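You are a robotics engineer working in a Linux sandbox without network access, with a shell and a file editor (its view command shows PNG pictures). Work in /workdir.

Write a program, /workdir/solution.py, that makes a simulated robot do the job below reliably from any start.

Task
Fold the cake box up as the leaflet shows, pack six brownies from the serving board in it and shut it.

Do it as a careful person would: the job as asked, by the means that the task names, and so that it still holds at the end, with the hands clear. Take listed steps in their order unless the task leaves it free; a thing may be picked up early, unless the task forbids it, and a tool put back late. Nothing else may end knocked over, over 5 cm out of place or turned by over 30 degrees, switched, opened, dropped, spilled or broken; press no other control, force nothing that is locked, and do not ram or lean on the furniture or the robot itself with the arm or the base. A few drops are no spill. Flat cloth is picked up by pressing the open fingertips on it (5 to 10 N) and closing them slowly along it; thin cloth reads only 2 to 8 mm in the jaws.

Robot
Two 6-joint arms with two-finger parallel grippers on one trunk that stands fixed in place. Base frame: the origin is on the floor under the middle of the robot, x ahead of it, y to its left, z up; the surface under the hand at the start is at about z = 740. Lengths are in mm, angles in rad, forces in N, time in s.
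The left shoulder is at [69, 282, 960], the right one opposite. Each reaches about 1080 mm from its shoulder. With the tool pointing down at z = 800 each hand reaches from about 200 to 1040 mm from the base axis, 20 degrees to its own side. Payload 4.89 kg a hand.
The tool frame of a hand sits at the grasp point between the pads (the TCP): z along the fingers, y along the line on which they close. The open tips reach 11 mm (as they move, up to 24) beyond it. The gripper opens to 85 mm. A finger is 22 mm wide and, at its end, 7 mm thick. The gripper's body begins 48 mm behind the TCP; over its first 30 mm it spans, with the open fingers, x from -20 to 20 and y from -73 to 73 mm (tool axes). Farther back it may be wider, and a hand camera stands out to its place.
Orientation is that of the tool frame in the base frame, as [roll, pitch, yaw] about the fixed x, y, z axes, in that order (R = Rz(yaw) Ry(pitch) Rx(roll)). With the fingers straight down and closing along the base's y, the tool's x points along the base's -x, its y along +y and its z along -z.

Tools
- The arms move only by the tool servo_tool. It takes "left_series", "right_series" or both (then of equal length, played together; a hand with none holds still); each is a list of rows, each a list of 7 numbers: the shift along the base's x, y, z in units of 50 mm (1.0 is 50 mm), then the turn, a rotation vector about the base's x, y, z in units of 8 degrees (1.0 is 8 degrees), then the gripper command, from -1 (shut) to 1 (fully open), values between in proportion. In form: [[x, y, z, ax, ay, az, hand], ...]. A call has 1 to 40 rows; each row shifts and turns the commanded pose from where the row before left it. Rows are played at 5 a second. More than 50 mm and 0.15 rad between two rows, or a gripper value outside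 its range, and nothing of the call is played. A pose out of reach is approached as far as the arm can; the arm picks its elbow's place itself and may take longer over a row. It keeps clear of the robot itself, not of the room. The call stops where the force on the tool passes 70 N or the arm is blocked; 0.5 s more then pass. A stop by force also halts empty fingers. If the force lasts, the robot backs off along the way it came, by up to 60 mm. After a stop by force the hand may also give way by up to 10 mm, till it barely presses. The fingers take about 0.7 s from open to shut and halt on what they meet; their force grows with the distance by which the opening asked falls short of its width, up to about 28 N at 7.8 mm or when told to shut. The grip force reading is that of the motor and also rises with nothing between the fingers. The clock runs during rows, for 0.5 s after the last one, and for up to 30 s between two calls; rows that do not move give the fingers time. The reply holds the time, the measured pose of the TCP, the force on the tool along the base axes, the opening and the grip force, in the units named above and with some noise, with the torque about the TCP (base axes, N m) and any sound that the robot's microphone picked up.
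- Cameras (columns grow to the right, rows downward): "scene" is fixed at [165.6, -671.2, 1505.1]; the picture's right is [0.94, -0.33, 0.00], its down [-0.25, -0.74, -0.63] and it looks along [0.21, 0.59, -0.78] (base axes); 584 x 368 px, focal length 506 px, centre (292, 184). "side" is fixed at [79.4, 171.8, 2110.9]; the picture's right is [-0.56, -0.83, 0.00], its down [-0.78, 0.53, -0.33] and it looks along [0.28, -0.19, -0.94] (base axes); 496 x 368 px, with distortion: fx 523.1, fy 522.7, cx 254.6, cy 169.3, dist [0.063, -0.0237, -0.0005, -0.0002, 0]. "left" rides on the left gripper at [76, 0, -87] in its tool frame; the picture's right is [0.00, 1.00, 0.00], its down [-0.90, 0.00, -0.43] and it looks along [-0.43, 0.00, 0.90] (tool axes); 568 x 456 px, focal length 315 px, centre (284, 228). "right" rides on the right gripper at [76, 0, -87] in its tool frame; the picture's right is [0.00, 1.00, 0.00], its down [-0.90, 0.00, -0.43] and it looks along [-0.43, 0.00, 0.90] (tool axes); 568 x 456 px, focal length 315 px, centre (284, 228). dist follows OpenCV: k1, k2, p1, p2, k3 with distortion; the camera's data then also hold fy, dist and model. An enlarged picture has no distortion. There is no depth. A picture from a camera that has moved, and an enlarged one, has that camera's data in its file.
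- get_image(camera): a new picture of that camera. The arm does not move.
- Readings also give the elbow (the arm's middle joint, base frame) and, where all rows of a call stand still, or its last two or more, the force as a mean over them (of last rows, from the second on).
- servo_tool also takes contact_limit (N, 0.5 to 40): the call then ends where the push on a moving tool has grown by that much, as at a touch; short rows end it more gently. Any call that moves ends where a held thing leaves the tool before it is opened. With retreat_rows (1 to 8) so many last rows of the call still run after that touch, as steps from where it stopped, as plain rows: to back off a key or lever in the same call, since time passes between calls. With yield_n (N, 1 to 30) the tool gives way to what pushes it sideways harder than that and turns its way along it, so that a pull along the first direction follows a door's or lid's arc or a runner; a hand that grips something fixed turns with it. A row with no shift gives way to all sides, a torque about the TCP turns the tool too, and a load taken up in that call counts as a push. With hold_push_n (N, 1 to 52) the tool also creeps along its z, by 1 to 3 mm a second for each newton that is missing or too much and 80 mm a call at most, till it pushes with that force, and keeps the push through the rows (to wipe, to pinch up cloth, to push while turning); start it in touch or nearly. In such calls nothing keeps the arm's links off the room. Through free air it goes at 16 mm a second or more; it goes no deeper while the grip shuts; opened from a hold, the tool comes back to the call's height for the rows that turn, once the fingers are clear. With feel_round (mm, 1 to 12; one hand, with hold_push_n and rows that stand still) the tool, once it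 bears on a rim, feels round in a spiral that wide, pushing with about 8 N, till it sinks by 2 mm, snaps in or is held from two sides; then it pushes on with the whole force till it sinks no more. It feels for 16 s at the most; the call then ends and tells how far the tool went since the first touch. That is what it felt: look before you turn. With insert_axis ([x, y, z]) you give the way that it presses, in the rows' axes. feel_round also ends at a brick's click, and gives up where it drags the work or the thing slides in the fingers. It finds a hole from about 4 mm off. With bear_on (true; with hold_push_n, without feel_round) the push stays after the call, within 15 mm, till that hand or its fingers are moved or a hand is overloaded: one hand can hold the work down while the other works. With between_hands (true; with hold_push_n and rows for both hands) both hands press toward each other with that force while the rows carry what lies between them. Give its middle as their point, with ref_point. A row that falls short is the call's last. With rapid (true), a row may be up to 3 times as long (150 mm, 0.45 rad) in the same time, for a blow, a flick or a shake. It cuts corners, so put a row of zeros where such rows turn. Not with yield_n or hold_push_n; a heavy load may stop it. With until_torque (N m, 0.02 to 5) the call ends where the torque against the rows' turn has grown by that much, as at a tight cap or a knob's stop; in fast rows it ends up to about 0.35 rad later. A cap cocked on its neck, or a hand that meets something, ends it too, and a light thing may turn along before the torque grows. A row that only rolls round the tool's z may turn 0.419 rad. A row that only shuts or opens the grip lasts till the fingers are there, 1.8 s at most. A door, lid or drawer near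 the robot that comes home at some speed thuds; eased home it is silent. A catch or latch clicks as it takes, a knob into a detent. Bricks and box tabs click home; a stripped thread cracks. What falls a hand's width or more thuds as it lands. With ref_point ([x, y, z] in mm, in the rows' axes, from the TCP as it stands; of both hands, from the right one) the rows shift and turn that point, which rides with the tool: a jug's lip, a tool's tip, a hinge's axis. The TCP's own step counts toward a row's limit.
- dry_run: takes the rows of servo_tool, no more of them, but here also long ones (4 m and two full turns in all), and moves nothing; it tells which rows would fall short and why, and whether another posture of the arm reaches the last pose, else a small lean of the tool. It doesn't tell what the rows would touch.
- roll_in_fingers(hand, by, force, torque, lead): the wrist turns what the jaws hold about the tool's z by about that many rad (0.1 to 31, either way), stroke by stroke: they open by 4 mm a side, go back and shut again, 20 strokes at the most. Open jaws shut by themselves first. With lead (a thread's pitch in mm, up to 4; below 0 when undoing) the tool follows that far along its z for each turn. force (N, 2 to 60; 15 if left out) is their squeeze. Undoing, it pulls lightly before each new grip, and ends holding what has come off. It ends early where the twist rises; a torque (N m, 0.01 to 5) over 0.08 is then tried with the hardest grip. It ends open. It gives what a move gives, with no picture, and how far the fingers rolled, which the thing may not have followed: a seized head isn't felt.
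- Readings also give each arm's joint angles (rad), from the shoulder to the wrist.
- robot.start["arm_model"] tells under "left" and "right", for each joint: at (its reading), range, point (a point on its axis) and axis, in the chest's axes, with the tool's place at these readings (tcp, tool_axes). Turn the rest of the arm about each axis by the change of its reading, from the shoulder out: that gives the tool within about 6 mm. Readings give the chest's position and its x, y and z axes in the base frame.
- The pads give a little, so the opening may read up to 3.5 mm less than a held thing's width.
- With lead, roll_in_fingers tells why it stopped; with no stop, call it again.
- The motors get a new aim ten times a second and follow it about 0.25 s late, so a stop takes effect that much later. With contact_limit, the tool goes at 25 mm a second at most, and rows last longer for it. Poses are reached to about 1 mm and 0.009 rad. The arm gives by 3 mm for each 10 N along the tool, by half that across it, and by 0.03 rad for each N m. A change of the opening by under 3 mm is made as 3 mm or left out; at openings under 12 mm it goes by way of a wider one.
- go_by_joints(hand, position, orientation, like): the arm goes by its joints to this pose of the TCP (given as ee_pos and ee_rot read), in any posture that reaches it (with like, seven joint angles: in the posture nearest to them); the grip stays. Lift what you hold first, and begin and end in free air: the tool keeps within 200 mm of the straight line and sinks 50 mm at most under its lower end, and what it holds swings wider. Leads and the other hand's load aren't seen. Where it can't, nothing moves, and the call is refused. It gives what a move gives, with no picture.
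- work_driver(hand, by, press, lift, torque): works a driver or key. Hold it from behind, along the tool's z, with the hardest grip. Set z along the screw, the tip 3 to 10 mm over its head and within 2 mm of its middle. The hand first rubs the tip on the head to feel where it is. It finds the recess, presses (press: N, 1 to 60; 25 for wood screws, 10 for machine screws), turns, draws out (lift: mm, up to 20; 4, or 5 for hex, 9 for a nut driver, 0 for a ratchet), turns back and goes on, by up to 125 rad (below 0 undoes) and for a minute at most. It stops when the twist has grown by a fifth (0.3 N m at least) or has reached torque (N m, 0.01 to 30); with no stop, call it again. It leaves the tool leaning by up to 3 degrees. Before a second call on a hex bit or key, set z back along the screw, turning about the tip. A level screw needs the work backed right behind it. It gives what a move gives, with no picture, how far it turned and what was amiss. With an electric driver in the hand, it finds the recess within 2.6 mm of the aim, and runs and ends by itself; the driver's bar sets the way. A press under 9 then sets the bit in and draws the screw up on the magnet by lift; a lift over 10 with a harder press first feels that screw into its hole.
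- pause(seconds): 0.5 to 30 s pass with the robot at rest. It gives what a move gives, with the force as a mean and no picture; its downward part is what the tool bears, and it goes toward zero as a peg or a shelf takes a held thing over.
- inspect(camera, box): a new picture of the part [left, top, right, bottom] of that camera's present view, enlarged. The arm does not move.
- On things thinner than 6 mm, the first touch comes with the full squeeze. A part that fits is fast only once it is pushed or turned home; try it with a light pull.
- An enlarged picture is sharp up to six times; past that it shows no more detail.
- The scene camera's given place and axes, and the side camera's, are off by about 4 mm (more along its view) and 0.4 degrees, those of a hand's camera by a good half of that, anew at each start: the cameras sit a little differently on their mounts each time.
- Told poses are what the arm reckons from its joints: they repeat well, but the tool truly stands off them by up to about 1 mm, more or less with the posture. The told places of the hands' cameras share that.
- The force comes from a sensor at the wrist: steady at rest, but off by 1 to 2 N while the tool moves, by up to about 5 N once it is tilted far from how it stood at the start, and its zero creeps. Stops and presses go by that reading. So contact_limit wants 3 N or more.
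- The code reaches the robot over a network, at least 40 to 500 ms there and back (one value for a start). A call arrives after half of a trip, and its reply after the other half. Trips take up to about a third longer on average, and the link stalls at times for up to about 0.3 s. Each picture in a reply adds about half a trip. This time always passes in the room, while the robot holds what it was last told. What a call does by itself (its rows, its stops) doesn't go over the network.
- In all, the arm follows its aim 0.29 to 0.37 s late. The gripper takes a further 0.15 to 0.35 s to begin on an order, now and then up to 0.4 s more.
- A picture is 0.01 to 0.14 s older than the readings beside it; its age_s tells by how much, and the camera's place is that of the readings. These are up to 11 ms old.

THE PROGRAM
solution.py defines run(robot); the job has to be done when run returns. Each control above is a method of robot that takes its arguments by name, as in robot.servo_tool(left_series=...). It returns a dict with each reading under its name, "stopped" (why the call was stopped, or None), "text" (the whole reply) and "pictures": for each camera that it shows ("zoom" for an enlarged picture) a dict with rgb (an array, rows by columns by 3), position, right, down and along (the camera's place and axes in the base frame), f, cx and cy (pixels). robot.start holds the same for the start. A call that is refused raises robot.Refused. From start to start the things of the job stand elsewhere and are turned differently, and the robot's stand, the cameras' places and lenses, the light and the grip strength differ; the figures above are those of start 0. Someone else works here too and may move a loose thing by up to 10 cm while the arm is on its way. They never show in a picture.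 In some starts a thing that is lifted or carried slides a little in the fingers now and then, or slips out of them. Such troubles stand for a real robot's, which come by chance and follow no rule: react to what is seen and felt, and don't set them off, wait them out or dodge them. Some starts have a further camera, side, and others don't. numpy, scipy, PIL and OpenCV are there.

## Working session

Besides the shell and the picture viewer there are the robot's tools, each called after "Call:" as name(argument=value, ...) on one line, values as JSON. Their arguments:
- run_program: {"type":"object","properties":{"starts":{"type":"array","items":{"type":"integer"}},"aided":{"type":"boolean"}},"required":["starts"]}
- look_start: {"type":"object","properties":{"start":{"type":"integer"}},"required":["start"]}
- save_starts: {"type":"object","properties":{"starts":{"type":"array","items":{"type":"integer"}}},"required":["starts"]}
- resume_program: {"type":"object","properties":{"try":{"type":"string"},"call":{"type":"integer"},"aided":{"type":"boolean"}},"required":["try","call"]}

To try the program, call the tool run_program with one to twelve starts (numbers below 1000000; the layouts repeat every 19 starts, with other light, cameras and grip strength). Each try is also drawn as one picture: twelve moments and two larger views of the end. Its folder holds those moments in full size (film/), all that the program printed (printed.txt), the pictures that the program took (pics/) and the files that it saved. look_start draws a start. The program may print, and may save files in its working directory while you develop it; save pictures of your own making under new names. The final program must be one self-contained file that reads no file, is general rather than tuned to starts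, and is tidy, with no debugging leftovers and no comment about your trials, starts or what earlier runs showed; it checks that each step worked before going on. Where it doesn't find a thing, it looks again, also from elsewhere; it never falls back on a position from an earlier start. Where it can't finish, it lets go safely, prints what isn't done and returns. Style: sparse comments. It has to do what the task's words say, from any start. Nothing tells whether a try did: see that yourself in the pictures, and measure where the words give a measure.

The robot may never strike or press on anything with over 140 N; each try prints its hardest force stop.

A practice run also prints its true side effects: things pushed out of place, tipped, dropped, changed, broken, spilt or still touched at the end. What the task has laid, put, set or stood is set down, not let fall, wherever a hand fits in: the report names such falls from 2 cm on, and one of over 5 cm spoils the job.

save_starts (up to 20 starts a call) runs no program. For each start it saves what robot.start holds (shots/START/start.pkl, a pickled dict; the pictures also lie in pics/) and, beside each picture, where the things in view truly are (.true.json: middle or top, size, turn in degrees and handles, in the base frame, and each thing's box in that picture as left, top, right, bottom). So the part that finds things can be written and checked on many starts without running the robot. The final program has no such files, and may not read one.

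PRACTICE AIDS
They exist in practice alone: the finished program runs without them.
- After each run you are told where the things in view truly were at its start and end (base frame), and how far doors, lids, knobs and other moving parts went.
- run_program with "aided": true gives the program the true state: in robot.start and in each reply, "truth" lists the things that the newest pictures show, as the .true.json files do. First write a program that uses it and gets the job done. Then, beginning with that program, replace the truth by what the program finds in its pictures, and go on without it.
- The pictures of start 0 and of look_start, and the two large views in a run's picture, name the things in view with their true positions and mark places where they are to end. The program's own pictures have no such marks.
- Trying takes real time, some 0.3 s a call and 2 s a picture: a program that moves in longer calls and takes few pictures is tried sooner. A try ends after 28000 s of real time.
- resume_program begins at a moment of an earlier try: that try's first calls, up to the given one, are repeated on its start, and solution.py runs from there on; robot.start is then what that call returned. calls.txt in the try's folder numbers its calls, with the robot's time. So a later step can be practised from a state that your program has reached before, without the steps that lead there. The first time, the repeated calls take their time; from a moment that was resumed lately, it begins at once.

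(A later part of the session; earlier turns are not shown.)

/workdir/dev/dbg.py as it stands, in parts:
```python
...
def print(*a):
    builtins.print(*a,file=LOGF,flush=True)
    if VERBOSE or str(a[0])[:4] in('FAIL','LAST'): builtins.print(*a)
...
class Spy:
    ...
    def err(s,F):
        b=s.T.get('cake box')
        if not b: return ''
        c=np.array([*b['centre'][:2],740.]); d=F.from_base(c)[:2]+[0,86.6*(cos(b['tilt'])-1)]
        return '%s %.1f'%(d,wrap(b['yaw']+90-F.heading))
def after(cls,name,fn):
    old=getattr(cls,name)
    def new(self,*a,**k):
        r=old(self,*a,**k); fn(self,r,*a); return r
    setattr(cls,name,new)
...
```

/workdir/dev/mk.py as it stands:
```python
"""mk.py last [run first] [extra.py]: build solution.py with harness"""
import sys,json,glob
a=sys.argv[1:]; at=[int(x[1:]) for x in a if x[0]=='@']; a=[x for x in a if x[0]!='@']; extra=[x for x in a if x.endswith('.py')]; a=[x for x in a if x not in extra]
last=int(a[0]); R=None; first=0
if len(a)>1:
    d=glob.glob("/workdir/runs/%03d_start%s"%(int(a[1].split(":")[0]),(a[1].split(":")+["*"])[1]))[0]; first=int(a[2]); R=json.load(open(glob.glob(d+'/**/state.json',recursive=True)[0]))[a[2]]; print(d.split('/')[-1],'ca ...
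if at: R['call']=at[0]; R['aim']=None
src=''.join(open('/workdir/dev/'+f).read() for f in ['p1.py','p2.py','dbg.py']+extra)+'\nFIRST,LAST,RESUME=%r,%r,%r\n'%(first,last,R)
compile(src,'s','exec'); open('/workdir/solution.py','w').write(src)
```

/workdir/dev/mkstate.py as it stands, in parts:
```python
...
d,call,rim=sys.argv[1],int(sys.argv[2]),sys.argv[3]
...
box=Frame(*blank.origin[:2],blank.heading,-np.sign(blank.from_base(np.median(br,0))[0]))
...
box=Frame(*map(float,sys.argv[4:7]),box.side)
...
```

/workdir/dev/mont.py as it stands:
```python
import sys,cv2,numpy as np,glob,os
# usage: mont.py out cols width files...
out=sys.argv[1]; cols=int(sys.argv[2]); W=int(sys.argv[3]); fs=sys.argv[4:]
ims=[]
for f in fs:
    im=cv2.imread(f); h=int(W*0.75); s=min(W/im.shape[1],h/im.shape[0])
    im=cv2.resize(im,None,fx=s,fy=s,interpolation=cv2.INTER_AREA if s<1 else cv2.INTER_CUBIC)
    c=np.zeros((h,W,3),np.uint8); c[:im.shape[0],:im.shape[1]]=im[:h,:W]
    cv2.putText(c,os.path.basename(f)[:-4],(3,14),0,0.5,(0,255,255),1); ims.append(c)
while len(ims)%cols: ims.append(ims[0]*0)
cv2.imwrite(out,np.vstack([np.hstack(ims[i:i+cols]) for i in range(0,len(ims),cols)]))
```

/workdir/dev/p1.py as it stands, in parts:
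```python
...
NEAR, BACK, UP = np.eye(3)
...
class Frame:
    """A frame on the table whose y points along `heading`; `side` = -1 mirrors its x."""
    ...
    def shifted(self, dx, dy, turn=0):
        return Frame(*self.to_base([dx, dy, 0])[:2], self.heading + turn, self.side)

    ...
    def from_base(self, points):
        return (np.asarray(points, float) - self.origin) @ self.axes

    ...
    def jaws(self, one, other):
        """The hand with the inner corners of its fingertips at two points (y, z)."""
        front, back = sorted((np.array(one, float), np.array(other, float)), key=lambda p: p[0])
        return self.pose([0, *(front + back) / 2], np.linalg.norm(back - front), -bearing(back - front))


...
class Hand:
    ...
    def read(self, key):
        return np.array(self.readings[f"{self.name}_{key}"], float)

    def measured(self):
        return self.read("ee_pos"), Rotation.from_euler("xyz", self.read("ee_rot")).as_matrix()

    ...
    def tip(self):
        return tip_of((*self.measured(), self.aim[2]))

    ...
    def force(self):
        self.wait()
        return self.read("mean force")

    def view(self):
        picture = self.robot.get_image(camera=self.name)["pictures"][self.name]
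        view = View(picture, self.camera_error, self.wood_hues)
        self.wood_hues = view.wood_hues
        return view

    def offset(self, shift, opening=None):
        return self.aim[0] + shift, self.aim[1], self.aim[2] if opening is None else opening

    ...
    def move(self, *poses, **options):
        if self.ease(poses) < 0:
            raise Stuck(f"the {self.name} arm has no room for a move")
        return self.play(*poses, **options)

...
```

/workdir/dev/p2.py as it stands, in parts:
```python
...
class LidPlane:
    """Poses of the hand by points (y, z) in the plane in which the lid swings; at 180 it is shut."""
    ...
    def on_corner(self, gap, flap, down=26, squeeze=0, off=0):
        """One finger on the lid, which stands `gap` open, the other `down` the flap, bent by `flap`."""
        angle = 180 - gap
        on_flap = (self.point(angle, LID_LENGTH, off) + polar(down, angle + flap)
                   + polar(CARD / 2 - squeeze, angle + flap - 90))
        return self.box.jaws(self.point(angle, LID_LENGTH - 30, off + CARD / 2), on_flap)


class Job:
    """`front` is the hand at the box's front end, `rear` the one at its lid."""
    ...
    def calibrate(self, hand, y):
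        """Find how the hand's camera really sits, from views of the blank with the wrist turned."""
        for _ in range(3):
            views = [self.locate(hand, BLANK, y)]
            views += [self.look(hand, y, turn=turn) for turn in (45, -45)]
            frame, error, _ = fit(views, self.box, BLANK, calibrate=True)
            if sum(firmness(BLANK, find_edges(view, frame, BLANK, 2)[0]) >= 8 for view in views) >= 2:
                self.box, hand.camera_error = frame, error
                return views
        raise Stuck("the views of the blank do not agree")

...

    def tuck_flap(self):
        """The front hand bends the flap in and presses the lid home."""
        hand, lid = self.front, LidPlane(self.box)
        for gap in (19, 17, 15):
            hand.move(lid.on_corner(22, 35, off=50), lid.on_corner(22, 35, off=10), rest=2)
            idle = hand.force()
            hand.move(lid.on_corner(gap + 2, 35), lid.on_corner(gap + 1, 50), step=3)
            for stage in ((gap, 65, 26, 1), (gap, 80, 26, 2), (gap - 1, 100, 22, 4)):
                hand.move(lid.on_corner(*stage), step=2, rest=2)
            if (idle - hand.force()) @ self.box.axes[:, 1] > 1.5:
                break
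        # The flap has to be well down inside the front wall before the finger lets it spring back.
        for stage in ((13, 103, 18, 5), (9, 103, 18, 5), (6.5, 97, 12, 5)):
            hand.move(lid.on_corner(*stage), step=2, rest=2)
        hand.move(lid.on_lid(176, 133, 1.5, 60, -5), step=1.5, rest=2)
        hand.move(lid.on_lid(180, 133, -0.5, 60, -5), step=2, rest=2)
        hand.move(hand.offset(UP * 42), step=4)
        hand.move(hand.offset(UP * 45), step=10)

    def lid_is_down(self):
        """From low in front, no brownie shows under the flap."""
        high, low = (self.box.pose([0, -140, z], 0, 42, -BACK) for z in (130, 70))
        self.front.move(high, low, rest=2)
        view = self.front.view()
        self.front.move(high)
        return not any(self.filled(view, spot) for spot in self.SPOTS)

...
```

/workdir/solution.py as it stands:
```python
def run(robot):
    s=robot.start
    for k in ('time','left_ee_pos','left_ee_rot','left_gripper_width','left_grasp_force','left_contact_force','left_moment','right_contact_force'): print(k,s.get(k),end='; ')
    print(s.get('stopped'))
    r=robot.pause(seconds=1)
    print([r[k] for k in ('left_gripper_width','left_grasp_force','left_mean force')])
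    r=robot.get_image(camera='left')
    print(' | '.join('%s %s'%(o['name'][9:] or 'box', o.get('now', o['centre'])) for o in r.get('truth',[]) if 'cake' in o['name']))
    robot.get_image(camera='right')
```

Call:
resume_program(try="122_start8098", call=331, aided=true)

```text
start 8098: the program ran to its end; ended at 829 s after 3 calls; force stops 0; side effects: brownie box lid is still touched; brownie box flap is still touched; picture: runs/127_start8098/film.png
truly, at the start (base frame, mm): cake box middle [506.0, -78.0, 741.0], turned 174.0 degrees; brownie middle [724.0, 91.0, 759.0], turned -87.0 degrees; cake box inside top [506.0, -79.0, 743.0], turned 174.0 degrees; brownie middle [760.0, -195.0, 759.0], turned -81.0 degrees; brownie middle [735.0, 20.0, 759.0], turned -82.0 degrees; brownie middle [713.0, 162.0, 759.0], turned -80.0 degrees; brownie middle [738.0, -52.0, 759.0], turned -78.0 degrees; brownie middle [749.0, -124.0, 759.0], turned -85.0 degrees; cake box left lid wing middle [577.0, -295.0, 741.0], turned to 0.0 degrees (shut 90.0, open 0.0); cake box lid middle [486.0, -284.0, 741.0], turned to 0.0 degrees (shut 90.0, open 0.0); cake box back wall middle [496.0, -183.0, 741.0], turned to -0.0 degrees (shut 90.0, open 0.0); cake box left back ear middle [596.0, -192.0, 741.0], turned to 0.0 degrees (shut 90.0, open 0.0); cake box lid flap middle [476.0, -380.0, 741.0], turned to 0.0 degrees (shut 90.0, open 0.0); cake box right lid wing middle [394.0, -277.0, 741.0], turned to 0.0 degrees (shut 90.0, open 0.0); cake box inner wall middle [521.0, 73.0, 741.0], turned to 0.0 degrees (shut 90.0, open 0.0); cake box right back ear middle [395.0, -173.0, 741.0], turned to 0.0 degrees (shut 90.0, open 0.0)
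truly, at the end (base frame, mm): cake box middle [542.0, -28.0, 741.0], turned -171.0 degrees; brownie middle [491.0, -6.0, 754.0], turned -81.0 degrees; cake box lid flap middle [531.0, 48.0, 834.0], turned to 57.9 degrees (shut 90.0, open 0.0); cake box back wall middle [555.0, -113.0, 761.0], turned to 90.2 degrees (shut 90.0, open 0.0); cake box lid middle [544.0, -39.0, 812.0], turned to 67.1 degrees (shut 90.0, open 0.0); cake box wall top middle [530.0, 55.0, 780.0], turned to 91.1 degrees (shut 90.0, open 0.0); cake box right back ear middle [496.0, -119.0, 761.0], turned to 89.6 degrees (shut 90.0, open 0.0); cake box inner wall middle [531.0, 51.0, 761.0], turned to 87.9 degrees (shut 90.0, open 0.0); cake box front wall middle [529.0, 58.0, 761.0], turned to 89.2 degrees (shut 90.0, open 0.0); cake box right lid wing middle [468.0, -42.0, 799.0], turned to 93.3 degrees (shut 90.0, open 0.0); cake box right front ear middle [473.0, 46.0, 761.0], turned to 89.5 degrees (shut 90.0, open 0.0); cake box right side middle [462.0, -40.0, 761.0], turned to 89.1 degrees (shut 90.0, open 0.0); serving board middle [739.0, -16.0, 744.0], turned -83.0 degrees; leaflet middle [970.0, -71.0, 873.0], turned -81.0 degrees; snowman head middle [753.0, 413.0, 767.0], turned -90.0 degrees
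truly, parts that move: cake box left lid wing turns from 90 (shut) to 0 (open) degrees: 0 at the start, 0 to 0 on the way, 0 at the end; cake box lid turns from 90 (shut) to 0 (open) degrees: 0 at the start, 0 to 69.1 on the way, 67.1 at the end; cake box back wall turns from 90 (shut) to 0 (open) degrees: -0 at the start, -0 to 90.6 on the way, 90.2 at the end; cake box left back ear turns from 90 (shut) to 0 (open) degrees: 0 at the start, 0 to 0 on the way, 0 at the end; cake box lid flap turns from 90 (shut) to 0 (open) degrees: 0 at the start, 0 to 57.9 on the way, 57.9 at the end; cake box right lid wing turns from 90 (shut) to 0 (open) degrees: 0 at the start, 0 to 93.3 on the way, 93.3 at the end; cake box inner wall turns from 90 (shut) to 0 (open) degrees: 0 at the start, 0 to 87.9 on the way, 87.9 at the end; cake box right back ear turns from 90 (shut) to 0 (open) degrees: 0 at the start, 0 to 90 on the way, 89.6 at the end
time 826.9; left_ee_pos [529.6, 36.2, 842.9]; left_ee_rot [-2.918, 0.003, -2.99]; left_gripper_width 56.4; left_grasp_force 18.7; left_contact_force [-0.4, -0.8, 4.2]; left_moment [-0.5, -0.13, 0.0]; right_contact_force [-0.5, 1.2, -0.7]; None
[56.0, 25.1, [-0.8, -0.77, 5.07]]
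box [542.0, -28.0, 741.0] | lid flap 57.9 | back wall 90.2 | lid 67.1 | wall top 91.1 | right back ear 89.6 | inner wall 87.9 | front wall 89.2 | right lid wing 93.3 | right front ear 89.5 | right side 89.1
```

Call:
resume_program(try="122_start8098", call=337, aided=true)

```text
start 8098: the program ran to its end; ended at 841 s after 3 calls; force stops 0; side effects: brownie box back is still touched; brownie box lid is still touched; brownie box flap is still touched; picture: runs/128_start8098/film.png
truly, at the start (base frame, mm): cake box middle [506.0, -78.0, 741.0], turned 174.0 degrees; brownie middle [724.0, 91.0, 759.0], turned -87.0 degrees; cake box inside top [506.0, -79.0, 743.0], turned 174.0 degrees; brownie middle [760.0, -195.0, 759.0], turned -81.0 degrees; brownie middle [735.0, 20.0, 759.0], turned -82.0 degrees; brownie middle [713.0, 162.0, 759.0], turned -80.0 degrees; brownie middle [738.0, -52.0, 759.0], turned -78.0 degrees; brownie middle [749.0, -124.0, 759.0], turned -85.0 degrees; cake box left lid wing middle [577.0, -295.0, 741.0], turned to 0.0 degrees (shut 90.0, open 0.0); cake box lid middle [486.0, -284.0, 741.0], turned to 0.0 degrees (shut 90.0, open 0.0); cake box back wall middle [496.0, -183.0, 741.0], turned to -0.0 degrees (shut 90.0, open 0.0); cake box left back ear middle [596.0, -192.0, 741.0], turned to 0.0 degrees (shut 90.0, open 0.0); cake box lid flap middle [476.0, -380.0, 741.0], turned to 0.0 degrees (shut 90.0, open 0.0); cake box right lid wing middle [394.0, -277.0, 741.0], turned to 0.0 degrees (shut 90.0, open 0.0); cake box inner wall middle [521.0, 73.0, 741.0], turned to 0.0 degrees (shut 90.0, open 0.0); cake box right back ear middle [395.0, -173.0, 741.0], turned to 0.0 degrees (shut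 90.0, open 0.0)
truly, at the end (base frame, mm): cake box middle [543.0, -29.0, 741.0], turned -171.0 degrees; brownie middle [492.0, -8.0, 754.0], turned -81.0 degrees; cake box lid flap middle [532.0, 50.0, 807.0], turned to 57.8 degrees (shut 90.0, open 0.0); cake box wall top middle [531.0, 53.0, 780.0], turned to 91.1 degrees (shut 90.0, open 0.0); cake box back wall middle [556.0, -117.0, 761.0], turned to 85.2 degrees (shut 90.0, open 0.0); cake box inner wall middle [532.0, 50.0, 761.0], turned to 87.9 degrees (shut 90.0, open 0.0); cake box front wall middle [530.0, 57.0, 761.0], turned to 89.2 degrees (shut 90.0, open 0.0); cake box lid middle [545.0, -40.0, 799.0], turned to 81.7 degrees (shut 90.0, open 0.0); cake box right back ear middle [497.0, -121.0, 761.0], turned to 89.1 degrees (shut 90.0, open 0.0); cake box right front ear middle [474.0, 45.0, 761.0], turned to 89.5 degrees (shut 90.0, open 0.0); cake box right lid wing middle [469.0, -45.0, 785.0], turned to 92.8 degrees (shut 90.0, open 0.0); cake box right side middle [462.0, -41.0, 761.0], turned to 89.0 degrees (shut 90.0, open 0.0); cake box left side middle [624.0, -17.0, 761.0], turned to 89.0 degrees (shut 90.0, open 0.0); serving board middle [739.0, -16.0, 744.0], turned -83.0 degrees; leaflet middle [970.0, -71.0, 873.0], turned -81.0 degrees; snowman head middle [753.0, 413.0, 767.0], turned -90.0 degrees
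truly, parts that move: cake box left lid wing turns from 90 (shut) to 0 (open) degrees: 0 at the start, 0 to 0 on the way, 0 at the end; cake box lid turns from 90 (shut) to 0 (open) degrees: 0 at the start, 0 to 81.7 on the way, 81.7 at the end; cake box back wall turns from 90 (shut) to 0 (open) degrees: -0 at the start, -0 to 88.7 on the way, 85.2 at the end; cake box left back ear turns from 90 (shut) to 0 (open) degrees: 0 at the start, 0 to 0 on the way, 0 at the end; cake box lid flap turns from 90 (shut) to 0 (open) degrees: 0 at the start, 0 to 85.7 on the way, 57.8 at the end; cake box right lid wing turns from 90 (shut) to 0 (open) degrees: 0 at the start, 0 to 93.3 on the way, 92.8 at the end; cake box inner wall turns from 90 (shut) to 0 (open) degrees: 0 at the start, 0 to 87.9 on the way, 87.9 at the end; cake box right back ear turns from 90 (shut) to 0 (open) degrees: 0 at the start, 0 to 89.4 on the way, 89.1 at the end
time 839.4; left_ee_pos [530.0, 39.5, 817.5]; left_ee_rot [-2.749, 0.002, -2.992]; left_gripper_width 56.0; left_grasp_force 27.1; left_contact_force [-2.8, 8.2, 9.9]; left_moment [-0.8, -0.4, 0.06]; right_contact_force [0.8, -6.0, -2.7]; None
[56.0, 26.9, [-2.59, 7.83, 9.82]]
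box [543.0, -29.0, 741.0] | lid flap 57.8 | wall top 91.1 | back wall 85.2 | inner wall 87.9 | front wall 89.2 | lid 81.7 | right back ear 89.1 | right front ear 89.5 | right lid wing 92.8 | right side 89.0
```

```bash
cd /workdir
cat > dev/x_a.py <<'E'
def _shut(j):
    hand=j.front; j.rear.aim=(*j.rear.measured(),68)
    p=LidPlane(j.box).on_corner(22,35,off=10); d=hand.measured()[0]-p[0]; print('shift',d@j.box.axes)
    j.box=Frame(*(j.box.origin+d)[:2],j.box.heading,j.box.side); hand.aim=LidPlane(j.box).on_corner(22,35,off=10); hand.view()
    def st():
        A={k[9:]:v['now'] for k,v in j.robot.T.items() if 'now' in v}
        return 'g%.0f f%.0f w%+.0f'%(180-A['back wall']-A['lid'],A['lid flap'],hand.read('gripper_width')-hand.aim[2])
    for down,dy in [(26,0),(26,0),(26,-3),(26,3),(26,6),(22,0),(22,-3),(22,-6),(22,3),(22,6),(18,0),(18,-3),(18,3),(26,0)]:
        lid=LidPlane(j.box.shifted(0,dy)); gap=19; out=[]
        hand.move(lid.on_corner(22,35,down,off=25), lid.on_corner(22,35,down,off=10), rest=2); idle=hand.force(); out.append(st())
        hand.move(lid.on_corner(gap+2,35,down), lid.on_corner(gap+1,50,down), step=3); out.append(st())
        for stage in ((gap,65,down,1),(gap,80,down,2),(gap-1,100,min(down,22),4)):
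            hand.move(lid.on_corner(*stage),step=2,rest=2); out.append(st())
        print(down,dy,' | '.join(out),np.round((idle-hand.force())@j.box.axes,1),j.robot.err(j.box))
        hand.move(hand.offset(0,60),rest=2); hand.move(lid.on_corner(22,35,off=25))
Job.shut=_shut
E
python dev/mk.py 7 122:8098 7 @329 x_a.py
```

```text
122_start8098 call 319
```

Call:
resume_program(try="122_start8098", call=329, aided=true)

```text
start 8098: the program ran to its end; ended at 1036 s after 128 calls; force stops 0; side effects: brownie box lid is still touched; picture: runs/129_start8098/film.png
truly, at the start (base frame, mm): cake box middle [506.0, -78.0, 741.0], turned 174.0 degrees; brownie middle [724.0, 91.0, 759.0], turned -87.0 degrees; cake box inside top [506.0, -79.0, 743.0], turned 174.0 degrees; brownie middle [760.0, -195.0, 759.0], turned -81.0 degrees; brownie middle [735.0, 20.0, 759.0], turned -82.0 degrees; brownie middle [713.0, 162.0, 759.0], turned -80.0 degrees; brownie middle [738.0, -52.0, 759.0], turned -78.0 degrees; brownie middle [749.0, -124.0, 759.0], turned -85.0 degrees; cake box left lid wing middle [577.0, -295.0, 741.0], turned to 0.0 degrees (shut 90.0, open 0.0); cake box lid middle [486.0, -284.0, 741.0], turned to 0.0 degrees (shut 90.0, open 0.0); cake box back wall middle [496.0, -183.0, 741.0], turned to -0.0 degrees (shut 90.0, open 0.0); cake box left back ear middle [596.0, -192.0, 741.0], turned to 0.0 degrees (shut 90.0, open 0.0); cake box lid flap middle [476.0, -380.0, 741.0], turned to 0.0 degrees (shut 90.0, open 0.0); cake box right lid wing middle [394.0, -277.0, 741.0], turned to 0.0 degrees (shut 90.0, open 0.0); cake box inner wall middle [521.0, 73.0, 741.0], turned to 0.0 degrees (shut 90.0, open 0.0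); cake box right back ear middle [395.0, -173.0, 741.0], turned to 0.0 degrees (shut 90.0, open 0.0)
truly, at the end (base frame, mm): cake box middle [543.0, -27.0, 741.0], turned -171.0 degrees; brownie middle [491.0, -3.0, 754.0], turned -81.0 degrees; cake box inside top [543.0, -29.0, 743.0], turned -171.0 degrees; brownie middle [538.0, 4.0, 754.0], turned -81.0 degrees; brownie middle [584.0, 11.0, 754.0], turned -81.0 degrees; brownie middle [503.0, -67.0, 754.0], turned -81.0 degrees; brownie middle [549.0, -59.0, 754.0], turned -80.0 degrees; brownie middle [593.0, -50.0, 754.0], turned -81.0 degrees; cake box back wall middle [556.0, -114.0, 761.0], turned to 86.7 degrees (shut 90.0, open 0.0); cake box lid flap middle [531.0, 46.0, 831.0], turned to 63.9 degrees (shut 90.0, open 0.0); cake box lid middle [545.0, -40.0, 811.0], turned to 71.4 degrees (shut 90.0, open 0.0); cake box right back ear middle [497.0, -119.0, 761.0], turned to 89.2 degrees (shut 90.0, open 0.0); cake box left back ear middle [615.0, -100.0, 761.0], turned to 89.2 degrees (shut 90.0, open 0.0); cake box right lid wing middle [468.0, -44.0, 798.0], turned to 92.5 degrees (shut 90.0, open 0.0); cake box wall top middle [530.0, 56.0, 780.0], turned to 90.9 degrees (shut 90.0, open 0.0); cake box right side middle [462.0, -40.0, 761.0], turned to 89.0 degrees (shut 90.0, open 0.0)
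truly, parts that move: cake box left lid wing turns from 90 (shut) to 0 (open) degrees: 0 at the start, 0 to 93.4 on the way, 92.6 at the end; cake box lid turns from 90 (shut) to 0 (open) degrees: 0 at the start, -0.6 to 79.1 on the way, 71.4 at the end; cake box back wall turns from 90 (shut) to 0 (open) degrees: -0 at the start, -0 to 90.6 on the way, 86.7 at the end; cake box left back ear turns from 90 (shut) to 0 (open) degrees: 0 at the start, 0 to 90 on the way, 89.2 at the end; cake box lid flap turns from 90 (shut) to 0 (open) degrees: 0 at the start, 0 to 116 on the way, 63.9 at the end; cake box right lid wing turns from 90 (shut) to 0 (open) degrees: 0 at the start, 0 to 93.3 on the way, 92.5 at the end; cake box inner wall turns from 90 (shut) to 0 (open) degrees: 0 at the start, 0 to 88.8 on the way, 88.1 at the end; cake box right back ear turns from 90 (shut) to 0 (open) degrees: 0 at the start, 0 to 90 on the way, 89.2 at the end
LAST 7 shutting the box call 457 t1036 bw=87 Lbe=89 Llidwg=93 lid=71 lidflap=64 Rbe=89 Rlidwg=92 wtop=91
```

```bash
cd /workdir; cat $(ls -d runs/* | tail -1)/log.txt
```

```text
shift [-0.3 -0.3  0.3]
26 0 g23 f52 w+0 | g20 f53 w-0 | g18 f61 w-0 | g18 f76 w+0 | g18 f98 w+1 [-1.6  4.9 -1.4] [-2.  -1.8] 0.1
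26 0 g22 f55 w-1 | g20 f55 w+2 | g18 f63 w-1 | g18 f77 w+0 | g18 f100 w+0 [-1.9  4.2 -1.3] [-3.  -1.6] 0.1
  STOP 355 stopped in row 4 (left hand): the held thing left the tool; the commanded pose is now the measured one
26 -3 g22 f57 w+1 | g20 f57 w+0 | g18 f59 w+0 | g18 f74 w-1 | g17 f92 w+0 [-1.4  3.1 -0.6] [-3.  -1.6] 0.1
26 3 g22 f57 w+1 | g20 f57 w+0 | g19 f68 w+0 | g19 f83 w-0 | g18 f106 w-0 [-0.9  3.2 -1.3] [-2.8 -0.6] 0.1
26 6 g22 f60 w-1 | g21 f60 w+2 | g19 f73 w-0 | g18 f87 w+2 | g18 f116 w-0 [-1.1  4.5 -1.9] [-1.9 -0.8] 0.1
22 0 g22 f65 w-0 | g20 f65 w-1 | g19 f66 w-0 | g19 f77 w+1 | g16 f101 w+1 [ 0.1  3.8 -1.7] [-2.  -1.8] 0.1
22 -3 g22 f65 w+0 | g19 f65 w-1 | g19 f65 w+0 | g18 f72 w+1 | g17 f93 w-0 [ 0.5  2.5 -1.6] [-2.  -1.8] 0.1
22 -6 g22 f64 w+0 | g19 f64 w-1 | g18 f64 w-0 | g18 f66 w+1 | g16 f84 w+1 [-1.7  1.2 -1.9] [-2.  -1.8] 0.1
22 3 g22 f65 w+1 | g20 f65 w-1 | g19 f70 w+0 | g18 f82 w+1 | g17 f107 w+1 [-0.5  3.1 -0.6] [-1.9 -0.8] 0.1
22 6 g22 f65 w+0 | g20 f65 w-1 | g19 f74 w+0 | g18 f90 w+1 | g17 f114 w+1 [-0.1  4.2 -2.1] [-2.8 -0.6] 0.1
18 0 g22 f66 w-0 | g20 f66 w-1 | g18 f66 w-1 | g18 f74 w+0 | g17 f99 w+0 [-0.3  3.3 -1.6] [-2.8 -0.6] 0.1
18 -3 g22 f66 w+0 | g19 f66 w-1 | g18 f66 w-1 | g18 f69 w+0 | g16 f92 w-0 [-2.   2.5 -1.3] [-3.  -1.6] 0.1
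18 3 g22 f66 w+1 | g20 f66 w-1 | g18 f70 w-0 | g18 f84 w+0 | g17 f109 w-0 [-0.6  4.5 -2.2] [-2.8 -0.6] 0.1
26 0 g22 f66 w+1 | g19 f66 w+0 | g19 f66 w+0 | g17 f76 w+1 | g17 f102 w-0 [ 0.5  2.8 -1.8] [-3.  -1.6] 0.1
LAST 7 shutting the box call 457 t1036 bw=87 Lbe=89 Llidwg=93 lid=71 lidflap=64 Rbe=89 Rlidwg=92 wtop=91
```

```bash
cd /workdir; cp dev/p2.py dev/p2_119.py; python - <<'E'
s=open('dev/p2.py').read()
a=s.index('    def tuck_flap(self):'); b=s.index('        # The flap has to be well down')
s=s[:a]+'''    def bend_flap(self, gap, down):
        """Tells whether the flap is bent in. It may evade the finger, or its edge may jam the jaws."""
        hand, lid = self.front, LidPlane(self.box)
        hand.move(lid.on_corner(22, 35, off=50), lid.on_corner(22, 35, off=10), rest=2)
        idle = hand.force()
        hand.move(lid.on_corner(gap + 2, 35, down), lid.on_corner(gap + 1, 50, down), step=3)
        for stage in ((gap, 65, down, 1), (gap, 80, down, 2), (gap - 1, 100, 22, 4)):
            hand.move(lid.on_corner(*stage), step=2, rest=2)
        push = (idle - hand.force()) @ self.box.axes[:, 1]
        if push > 1.5 and hand.read("gripper_width") < hand.aim[2] + 5:
            return True
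        hand.move(hand.offset(0, 64), rest=3)
        return False

    def press_lid(self):
        hand, lid = self.front, LidPlane(self.box)
'''+s[b:]
s=s.replace('''        for _ in range(3):
            self.tuck_flap()
            if self.lid_is_down():
                break
''','''        for gap, down in ((19, 26), (18, 22), (17, 26), (16, 22), (15, 26)):
            if self.bend_flap(gap, down):
                self.press_lid()
                if self.lid_is_down():
                    break
''')
open('dev/p2.py','w').write(s)
E
cat > dev/x_a.py <<'E'
TRACE=['bend_flap','press_lid','shut']
def _tr(h,r,*a):
    import sys
    f=sys._getframe(2)
    if f.f_code.co_name in TRACE:
        j=f.f_locals['self']; q=j.box.from_base(h.tip()); F=h.read('contact_force')@j.box.axes
        A={k[9:]:v['now'] for k,v in j.robot.T.items() if 'now' in v}
        print('   ',h.robot.n,h.name[0],q,'w%+.0f'%(h.read('gripper_width')-h.aim[2]),np.round(F),'g%.0f f%.0f'%(180-A['back wall']-A['lid'],A['lid flap']))
after(Hand,'move',_tr)
def _sw(j):
    j.box=j.box.shifted(-0.3,-0.3); j.rear.aim=(*j.rear.measured(),68); hand=j.front
    hand.aim=LidPlane(j.box).on_corner(18,100,22,4); hand.view(); print('width',hand.read('gripper_width'),hand.aim[2])
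    hand.move(hand.offset(0, 64), rest=3)
Job.swing_lid=_sw
_bf=Job.bend_flap
Job.bend_flap=lambda j,g,d: (g,d)!=(19,26) and _bf(j,g,d)
E
python dev/mk.py 7 122:8098 7 @334 x_a.py
```

```text
122_start8098 call 319
```

Call:
resume_program(try="122_start8098", call=334, aided=true)

```text
start 8098: the program ran to its end; ended at 910 s after 40 calls; force stops 0; side effects: none; picture: runs/130_start8098/film.png
truly, at the start (base frame, mm): cake box middle [506.0, -78.0, 741.0], turned 174.0 degrees; brownie middle [724.0, 91.0, 759.0], turned -87.0 degrees; cake box inside top [506.0, -79.0, 743.0], turned 174.0 degrees; brownie middle [760.0, -195.0, 759.0], turned -81.0 degrees; brownie middle [735.0, 20.0, 759.0], turned -82.0 degrees; brownie middle [713.0, 162.0, 759.0], turned -80.0 degrees; brownie middle [738.0, -52.0, 759.0], turned -78.0 degrees; brownie middle [749.0, -124.0, 759.0], turned -85.0 degrees; cake box left lid wing middle [577.0, -295.0, 741.0], turned to 0.0 degrees (shut 90.0, open 0.0); cake box lid middle [486.0, -284.0, 741.0], turned to 0.0 degrees (shut 90.0, open 0.0); cake box back wall middle [496.0, -183.0, 741.0], turned to -0.0 degrees (shut 90.0, open 0.0); cake box left back ear middle [596.0, -192.0, 741.0], turned to 0.0 degrees (shut 90.0, open 0.0); cake box lid flap middle [476.0, -380.0, 741.0], turned to 0.0 degrees (shut 90.0, open 0.0); cake box right lid wing middle [394.0, -277.0, 741.0], turned to 0.0 degrees (shut 90.0, open 0.0); cake box inner wall middle [521.0, 73.0, 741.0], turned to 0.0 degrees (shut 90.0, open 0.0); cake box right back ear middle [395.0, -173.0, 741.0], turned to 0.0 degrees (shut 90.0, open 0.0)
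truly, at the end (base frame, mm): cake box middle [542.0, -25.0, 741.0], turned -171.0 degrees; brownie middle [491.0, -4.0, 754.0], turned -81.0 degrees; cake box inside top [542.0, -27.0, 743.0], turned -171.0 degrees; brownie middle [538.0, 3.0, 754.0], turned -81.0 degrees; brownie middle [584.0, 10.0, 754.0], turned -81.0 degrees; brownie middle [503.0, -64.0, 754.0], turned -81.0 degrees; brownie middle [548.0, -55.0, 754.0], turned -81.0 degrees; brownie middle [592.0, -47.0, 754.0], turned -81.0 degrees; cake box lid flap middle [554.0, -101.0, 947.0], turned to -3.9 degrees (shut 90.0, open 0.0); cake box lid middle [557.0, -119.0, 852.0], turned to 50.3 degrees (shut 90.0, open 0.0); cake box left lid wing middle [630.0, -92.0, 852.0], turned to 91.4 degrees (shut 90.0, open 0.0); cake box right lid wing middle [479.0, -116.0, 852.0], turned to 91.2 degrees (shut 90.0, open 0.0); cake box wall top middle [529.0, 58.0, 780.0], turned to 91.0 degrees (shut 90.0, open 0.0); cake box left side middle [623.0, -12.0, 761.0], turned to 89.0 degrees (shut 90.0, open 0.0); cake box right side middle [461.0, -37.0, 761.0], turned to 89.0 degrees (shut 90.0, open 0.0); cake box inner wall middle [530.0, 54.0, 761.0], turned to 87.9 degrees (shut 90.0, open 0.0)
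truly, parts that move: cake box left lid wing turns from 90 (shut) to 0 (open) degrees: 0 at the start, 0 to 91.4 on the way, 91.4 at the end; cake box lid turns from 90 (shut) to 0 (open) degrees: 0 at the start, 0 to 86.9 on the way, 50.3 at the end; cake box back wall turns from 90 (shut) to 0 (open) degrees: -0 at the start, -0 to 89.3 on the way, 51 at the end; cake box left back ear turns from 90 (shut) to 0 (open) degrees: 0 at the start, 0 to 0 on the way, 0 at the end; cake box lid flap turns from 90 (shut) to 0 (open) degrees: 0 at the start, -47.6 to 85.8 on the way, -3.9 at the end; cake box right lid wing turns from 90 (shut) to 0 (open) degrees: 0 at the start, 0 to 93.3 on the way, 91.2 at the end; cake box inner wall turns from 90 (shut) to 0 (open) degrees: 0 at the start, 0 to 87.9 on the way, 87.9 at the end; cake box right back ear turns from 90 (shut) to 0 (open) degrees: 0 at the start, 0 to 89.4 on the way, 85.7 at the end
FAIL Stuck('the lid did not stay shut') call 374 inw=88 Llidwg=91 Ls=89 lid=50 lidflap=-4 Rlidwg=91 Rs=89 wtop=91 [('shut', 1231)]
```

```bash
cd /workdir; cat $(ls -d runs/* | tail -1)/log.txt
```

```text
width 47.6 32.852065275932425
    338 l [  0.7 -58.1 104.1] w+1 [-0. -2.  2.] g22 f-24
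    340 l [  0.2 -62.7  83.8] w+2 [ 1. -4.  2.] g12 f-43
    341 l [  0.3 -60.   79.7] w-1 [ 1. -1.  1.] g19 f-19
    342 l [  0.4 -57.4  77.4] w-1 [-0. -1.  2.] g19 f-16
    343 l [  0.4 -53.6  74.1] w-0 [ 0. -1.  2.] g18 f-18
    345 l [  0.5 -55.4  77.7] w+0 [ 0. -1.  0.] g22 f-6
    346 l [  0.2 -59.2 104.9] w+0 [ 0. -4.  3.] g20 f-26
    348 l [  0.5 -64.7  80.9] w+1 [-1. -4.  2.] g9 f-40
    349 l [  1.2 -61.7  75.8] w-0 [0. 1. 1.] g18 f-6
    350 l [  0.9 -58.3  73.2] w-1 [1. 1. 1.] g18 f-6
    351 l [  0.6 -54.3  72.7] w-0 [-0. -2.  2.] g17 f-17
    353 l [  1.  -55.6  75.9] w+0 [1. 0. 1.] g22 f-6
    354 l [  0.9 -59.1 105.3] w+0 [-0. -4.  3.] g21 f-26
    356 l [  0.4 -64.5  80. ] w+1 [ 1. -4.  3.] g9 f-48
    357 l [  0.8 -61.7  74.6] w+1 [ 1. -0.  2.] g18 f-14
    358 l [  0.7 -58.9  73.1] w-2 [ 0. -0.  1.] g17 f-18
    359 l [  0.6 -54.6  69.9] w-1 [0. 0. 1.] g16 f-18
    361 l [  0.8 -57.4  73.2] w+0 [1. 1. 0.] g22 f-6
    362 l [  1.  -59.2 104.4] w+0 [ 1. -4.  3.] g20 f-29
    364 l [  1.3 -67.   75.4] w+0 [ 2. -4.  3.] g7 f-40
    365 l [  1.3 -63.7  70.3] w+0 [1. 1. 2.] g16 f-6
    366 l [  1.8 -60.3  68.3] w-0 [-0.  0.  1.] g16 f-6
    367 l [  1.2 -55.6  66.9] w-1 [-0. -1.  2.] g15 f-18
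    369 l [  1.2 -58.4  70.6] w+1 [-0.  0.  1.] g22 f-6
    370 r [-0.3 64.8 44.1] w+1 [ 1. -1.  1.] g22 f-6
    371 r [ -0.2  64.9 123.6] w+1 [ 1. -1. -1.] g22 f-6
FAIL Stuck('the lid did not stay shut') call 374 inw=88 Llidwg=91 Ls=89 lid=50 lidflap=-4 Rlidwg=91 Rs=89 wtop=91 [('shut', 1231)]
```

```bash
cd /workdir; cat > dev/x_a.py <<'E'
def _shut(j):
    j.box=j.box.shifted(-0.3,-0.3); j.rear.aim=(*j.rear.measured(),68); h=j.front; lid=LidPlane(j.box)
    h.aim=lid.on_corner(18,100,22,4)
    def st(t):
        h.view(); A={k[9:]:v['now'] for k,v in j.robot.T.items() if 'now' in v}
        print(t,j.box.from_base(h.tip()),'w%.1f/%.1f g%.0f'%(h.read('gripper_width'),h.aim[2],h.read('grasp_force')),np.round(h.read('contact_force')@j.box.axes),'g%.0f f%.0f'%(180-A['back wall']-A['lid'],A['lid flap']))
    st('jam'); j.robot.inspect(camera='left',box=[260,180,420,308])
    h.move(h.offset(0,50),rest=3); st('50')
    h.move(h.offset(0,56),rest=3); st('56')
    h.move(h.offset(0,64),rest=3); st('64'); j.robot.inspect(camera='left',box=[280,180,440,308])
    h.move(h.offset(0,80),rest=3); st('80'); j.robot.inspect(camera='left',box=[300,180,460,308])
    h.move(h.offset(UP*15),rest=2); st('up')
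    h.move(h.offset(UP*30),rest=2); st('up')
Job.shut=_shut
E
python dev/mk.py 7 122:8098 7 @334 x_a.py
```

```text
122_start8098 call 319
```

Call:
resume_program(try="122_start8098", call=334, aided=true)

```text
start 8098: the program ran to its end; ended at 846 s after 17 calls; force stops 0; side effects: brownie box lid is still touched; picture: runs/131_start8098/film.png
truly, at the start (base frame, mm): cake box middle [506.0, -78.0, 741.0], turned 174.0 degrees; brownie middle [724.0, 91.0, 759.0], turned -87.0 degrees; cake box inside top [506.0, -79.0, 743.0], turned 174.0 degrees; brownie middle [760.0, -195.0, 759.0], turned -81.0 degrees; brownie middle [735.0, 20.0, 759.0], turned -82.0 degrees; brownie middle [713.0, 162.0, 759.0], turned -80.0 degrees; brownie middle [738.0, -52.0, 759.0], turned -78.0 degrees; brownie middle [749.0, -124.0, 759.0], turned -85.0 degrees; cake box left lid wing middle [577.0, -295.0, 741.0], turned to 0.0 degrees (shut 90.0, open 0.0); cake box lid middle [486.0, -284.0, 741.0], turned to 0.0 degrees (shut 90.0, open 0.0); cake box back wall middle [496.0, -183.0, 741.0], turned to -0.0 degrees (shut 90.0, open 0.0); cake box left back ear middle [596.0, -192.0, 741.0], turned to 0.0 degrees (shut 90.0, open 0.0); cake box lid flap middle [476.0, -380.0, 741.0], turned to 0.0 degrees (shut 90.0, open 0.0); cake box right lid wing middle [394.0, -277.0, 741.0], turned to 0.0 degrees (shut 90.0, open 0.0); cake box inner wall middle [521.0, 73.0, 741.0], turned to 0.0 degrees (shut 90.0, open 0.0); cake box right back ear middle [395.0, -173.0, 741.0], turned to 0.0 degrees (shut 90.0, open 0.0)
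truly, at the end (base frame, mm): cake box middle [543.0, -27.0, 741.0], turned -171.0 degrees; brownie middle [491.0, -6.0, 754.0], turned -81.0 degrees; cake box back wall middle [556.0, -113.0, 761.0], turned to 89.6 degrees (shut 90.0, open 0.0); cake box lid flap middle [531.0, 49.0, 835.0], turned to 52.7 degrees (shut 90.0, open 0.0); cake box lid middle [544.0, -38.0, 812.0], turned to 68.0 degrees (shut 90.0, open 0.0); cake box right back ear middle [496.0, -118.0, 761.0], turned to 89.5 degrees (shut 90.0, open 0.0); cake box right lid wing middle [468.0, -42.0, 799.0], turned to 93.2 degrees (shut 90.0, open 0.0); cake box wall top middle [530.0, 56.0, 780.0], turned to 91.1 degrees (shut 90.0, open 0.0); cake box left lid wing middle [619.0, -19.0, 799.0], turned to 93.4 degrees (shut 90.0, open 0.0); cake box right side middle [462.0, -39.0, 761.0], turned to 89.0 degrees (shut 90.0, open 0.0); cake box inner wall middle [531.0, 52.0, 761.0], turned to 87.9 degrees (shut 90.0, open 0.0); cake box front wall middle [530.0, 59.0, 761.0], turned to 89.2 degrees (shut 90.0, open 0.0); cake box right front ear middle [473.0, 47.0, 761.0], turned to 89.5 degrees (shut 90.0, open 0.0); serving board middle [739.0, -16.0, 744.0], turned -83.0 degrees; leaflet middle [970.0, -71.0, 873.0], turned -81.0 degrees
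truly, parts that move: cake box left lid wing turns from 90 (shut) to 0 (open) degrees: 0 at the start, 0 to 93.4 on the way, 93.4 at the end; cake box lid turns from 90 (shut) to 0 (open) degrees: 0 at the start, 0 to 68.6 on the way, 68 at the end; cake box back wall turns from 90 (shut) to 0 (open) degrees: -0 at the start, -0 to 89.6 on the way, 89.6 at the end; cake box left back ear turns from 90 (shut) to 0 (open) degrees: 0 at the start, 0 to 0 on the way, 0 at the end; cake box lid flap turns from 90 (shut) to 0 (open) degrees: 0 at the start, 0 to 85.8 on the way, 52.7 at the end; cake box right lid wing turns from 90 (shut) to 0 (open) degrees: 0 at the start, 0 to 93.3 on the way, 93.2 at the end; cake box inner wall turns from 90 (shut) to 0 (open) degrees: 0 at the start, 0 to 87.9 on the way, 87.9 at the end; cake box right back ear turns from 90 (shut) to 0 (open) degrees: 0 at the start, 0 to 89.5 on the way, 89.5 at the end
LAST 7 shutting the box call 351 t846 bw=90 fw=89 inw=88 lid=68 lidflap=53 Rbe=90 Rfe=90 Rlidwg=93 Rs=89 wtop=91
```

```bash
cd /workdir; d=$(ls -d runs/* | tail -1); cat $d/log.txt; python dev/mont.py /tmp/a.png 4 420 $d/pics/*.png
```

```text
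jam [  0.1 -53.6  78.8] w47.6/32.9 g25 [ 1. -1.  7.] g23 f86
50 [ -0.3 -53.8  83.2] w50.8/50.0 g1 [-0. -2.  0.] g23 f82
56 [  0.1 -54.   85.3] w57.2/56.0 g1 [-0. -2.  0.] g23 f76
64 [  0.1 -54.7  85.6] w64.0/64.0 g0 [ 0. -0.  0.] g22 f53
80 [  0.  -57.2  90.1] w80.0/80.0 g0 [ 0. -0.  1.] g22 f53
up [  0.  -57.2  99.5] w80.0/80.0 g0 [-0.  0.  1.] g22 f53
up [  0.3 -57.4 130. ] w80.0/80.0 g0 [0. 1. 0.] g22 f53
LAST 7 shutting the box call 351 t846 bw=90 fw=89 inw=88 lid=68 lidflap=53 Rbe=90 Rfe=90 Rlidwg=93 Rs=89 wtop=91
```

View /tmp/a.png

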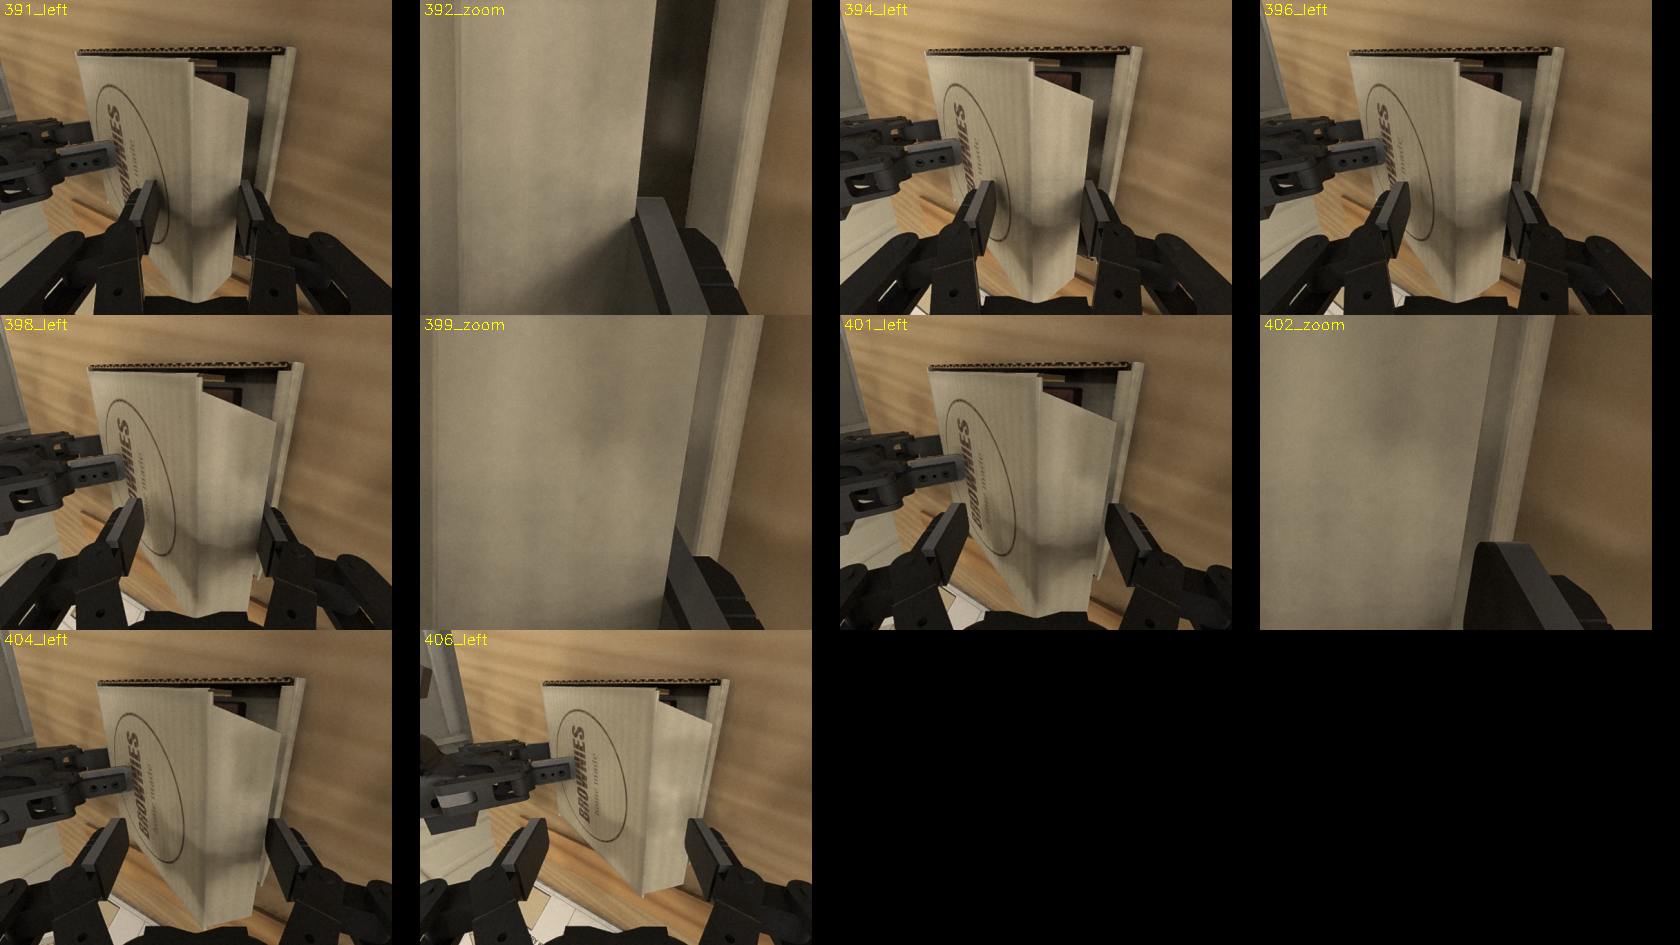

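```bash
cd /workdir; python - <<'E'
s=open('dev/p2.py').read()
s=s.replace('''        hand.move(hand.offset(0, 64), rest=3)
        return False
''','''        hand.move(hand.offset(0, 85), rest=4)
        hand.move(hand.offset(UP * 45), step=10)
        return False
''')
open('dev/p2.py','w').write(s)
E
cat > dev/x_a.py <<'E'
TRACE=['bend_flap','press_lid','shut']
def _tr(h,r,*a):
    import sys
    f=sys._getframe(2)
    if f.f_code.co_name in TRACE:
        j=f.f_locals['self']; q=j.box.from_base(h.tip()); F=h.read('contact_force')@j.box.axes
        A={k[9:]:v['now'] for k,v in j.robot.T.items() if 'now' in v}
        print('   ',h.robot.n,h.name[0],q,'w%+.0f'%(h.read('gripper_width')-h.aim[2]),np.round(F),'g%.0f f%.0f'%(180-A['back wall']-A['lid'],A['lid flap']))
after(Hand,'move',_tr)
def _sw(j):
    j.box=j.box.shifted(-0.3,-0.3); j.rear.aim=(*j.rear.measured(),68); hand=j.front
    hand.aim=LidPlane(j.box).on_corner(18,100,22,4); hand.view(); print('width',hand.read('gripper_width'),hand.aim[2])
    hand.move(hand.offset(0, 85), rest=4); hand.move(hand.offset(UP * 45), step=10)
Job.swing_lid=_sw
_bf=Job.bend_flap
Job.bend_flap=lambda j,g,d: (g,d)!=(19,26) and _bf(j,g,d)
E
python dev/mk.py 7 122:8098 7 @334 x_a.py
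```

```text
122_start8098 call 319
```

Call:
resume_program(try="122_start8098", call=334, aided=true)

```text
start 8098: the program ran to its end; ended at 891 s after 30 calls; force stops 0; side effects: none; picture: runs/132_start8098/film.png
truly, at the start (base frame, mm): cake box middle [506.0, -78.0, 741.0], turned 174.0 degrees; brownie middle [724.0, 91.0, 759.0], turned -87.0 degrees; cake box inside top [506.0, -79.0, 743.0], turned 174.0 degrees; brownie middle [760.0, -195.0, 759.0], turned -81.0 degrees; brownie middle [735.0, 20.0, 759.0], turned -82.0 degrees; brownie middle [713.0, 162.0, 759.0], turned -80.0 degrees; brownie middle [738.0, -52.0, 759.0], turned -78.0 degrees; brownie middle [749.0, -124.0, 759.0], turned -85.0 degrees; cake box left lid wing middle [577.0, -295.0, 741.0], turned to 0.0 degrees (shut 90.0, open 0.0); cake box lid middle [486.0, -284.0, 741.0], turned to 0.0 degrees (shut 90.0, open 0.0); cake box back wall middle [496.0, -183.0, 741.0], turned to -0.0 degrees (shut 90.0, open 0.0); cake box left back ear middle [596.0, -192.0, 741.0], turned to 0.0 degrees (shut 90.0, open 0.0); cake box lid flap middle [476.0, -380.0, 741.0], turned to 0.0 degrees (shut 90.0, open 0.0); cake box right lid wing middle [394.0, -277.0, 741.0], turned to 0.0 degrees (shut 90.0, open 0.0); cake box inner wall middle [521.0, 73.0, 741.0], turned to 0.0 degrees (shut 90.0, open 0.0); cake box right back ear middle [395.0, -173.0, 741.0], turned to 0.0 degrees (shut 90.0, open 0.0)
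truly, at the end (base frame, mm): cake box middle [542.0, -26.0, 741.0], turned -171.0 degrees; cake box inside top [543.0, -27.0, 743.0], turned -171.0 degrees; wafer roll middle [695.0, 485.0, 762.0], turned 0.0 degrees; cake box right back ear middle [496.0, -117.0, 761.0], turned to 89.2 degrees (shut 90.0, open 0.0); snowman head middle [753.0, 413.0, 767.0], turned -90.0 degrees; cake box back wall middle [556.0, -112.0, 761.0], turned to 86.7 degrees (shut 90.0, open 0.0); cake box wall top middle [530.0, 57.0, 780.0], turned to 91.1 degrees (shut 90.0, open 0.0); snowman body middle [753.0, 463.0, 766.0], turned -90.0 degrees; cake box front wall middle [529.0, 60.0, 761.0], turned to 89.2 degrees (shut 90.0, open 0.0); cake box right front ear middle [473.0, 48.0, 761.0], turned to 89.5 degrees (shut 90.0, open 0.0); candy stick middle [753.0, 511.0, 776.0], turned -90.0 degrees; cake box inner wall middle [530.0, 53.0, 761.0], turned to 87.9 degrees (shut 90.0, open 0.0); cake box lid flap middle [531.0, 49.0, 766.0], turned to 86.0 degrees (shut 90.0, open 0.0)
truly, parts that move: cake box left lid wing turns from 90 (shut) to 0 (open) degrees: 0 at the start, 0 to 92.7 on the way, 92.7 at the end; cake box lid turns from 90 (shut) to 0 (open) degrees: 0 at the start, 0 to 93.1 on the way, 93.1 at the end; cake box back wall turns from 90 (shut) to 0 (open) degrees: -0 at the start, -0 to 89.4 on the way, 86.7 at the end; cake box left back ear turns from 90 (shut) to 0 (open) degrees: 0 at the start, 0 to 0 on the way, 0 at the end; cake box lid flap turns from 90 (shut) to 0 (open) degrees: 0 at the start, 0 to 113.3 on the way, 86 at the end; cake box right lid wing turns from 90 (shut) to 0 (open) degrees: 0 at the start, 0 to 93.3 on the way, 92.6 at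 the end; cake box inner wall turns from 90 (shut) to 0 (open) degrees: 0 at the start, 0 to 87.9 on the way, 87.9 at the end; cake box right back ear turns from 90 (shut) to 0 (open) degrees: 0 at the start, 0 to 89.4 on the way, 89.2 at the end
LAST 7 shutting the box call 364 t891 bw=87 fw=89 inw=88 lidflap=86 Rbe=89 Rfe=90 wtop=91
```

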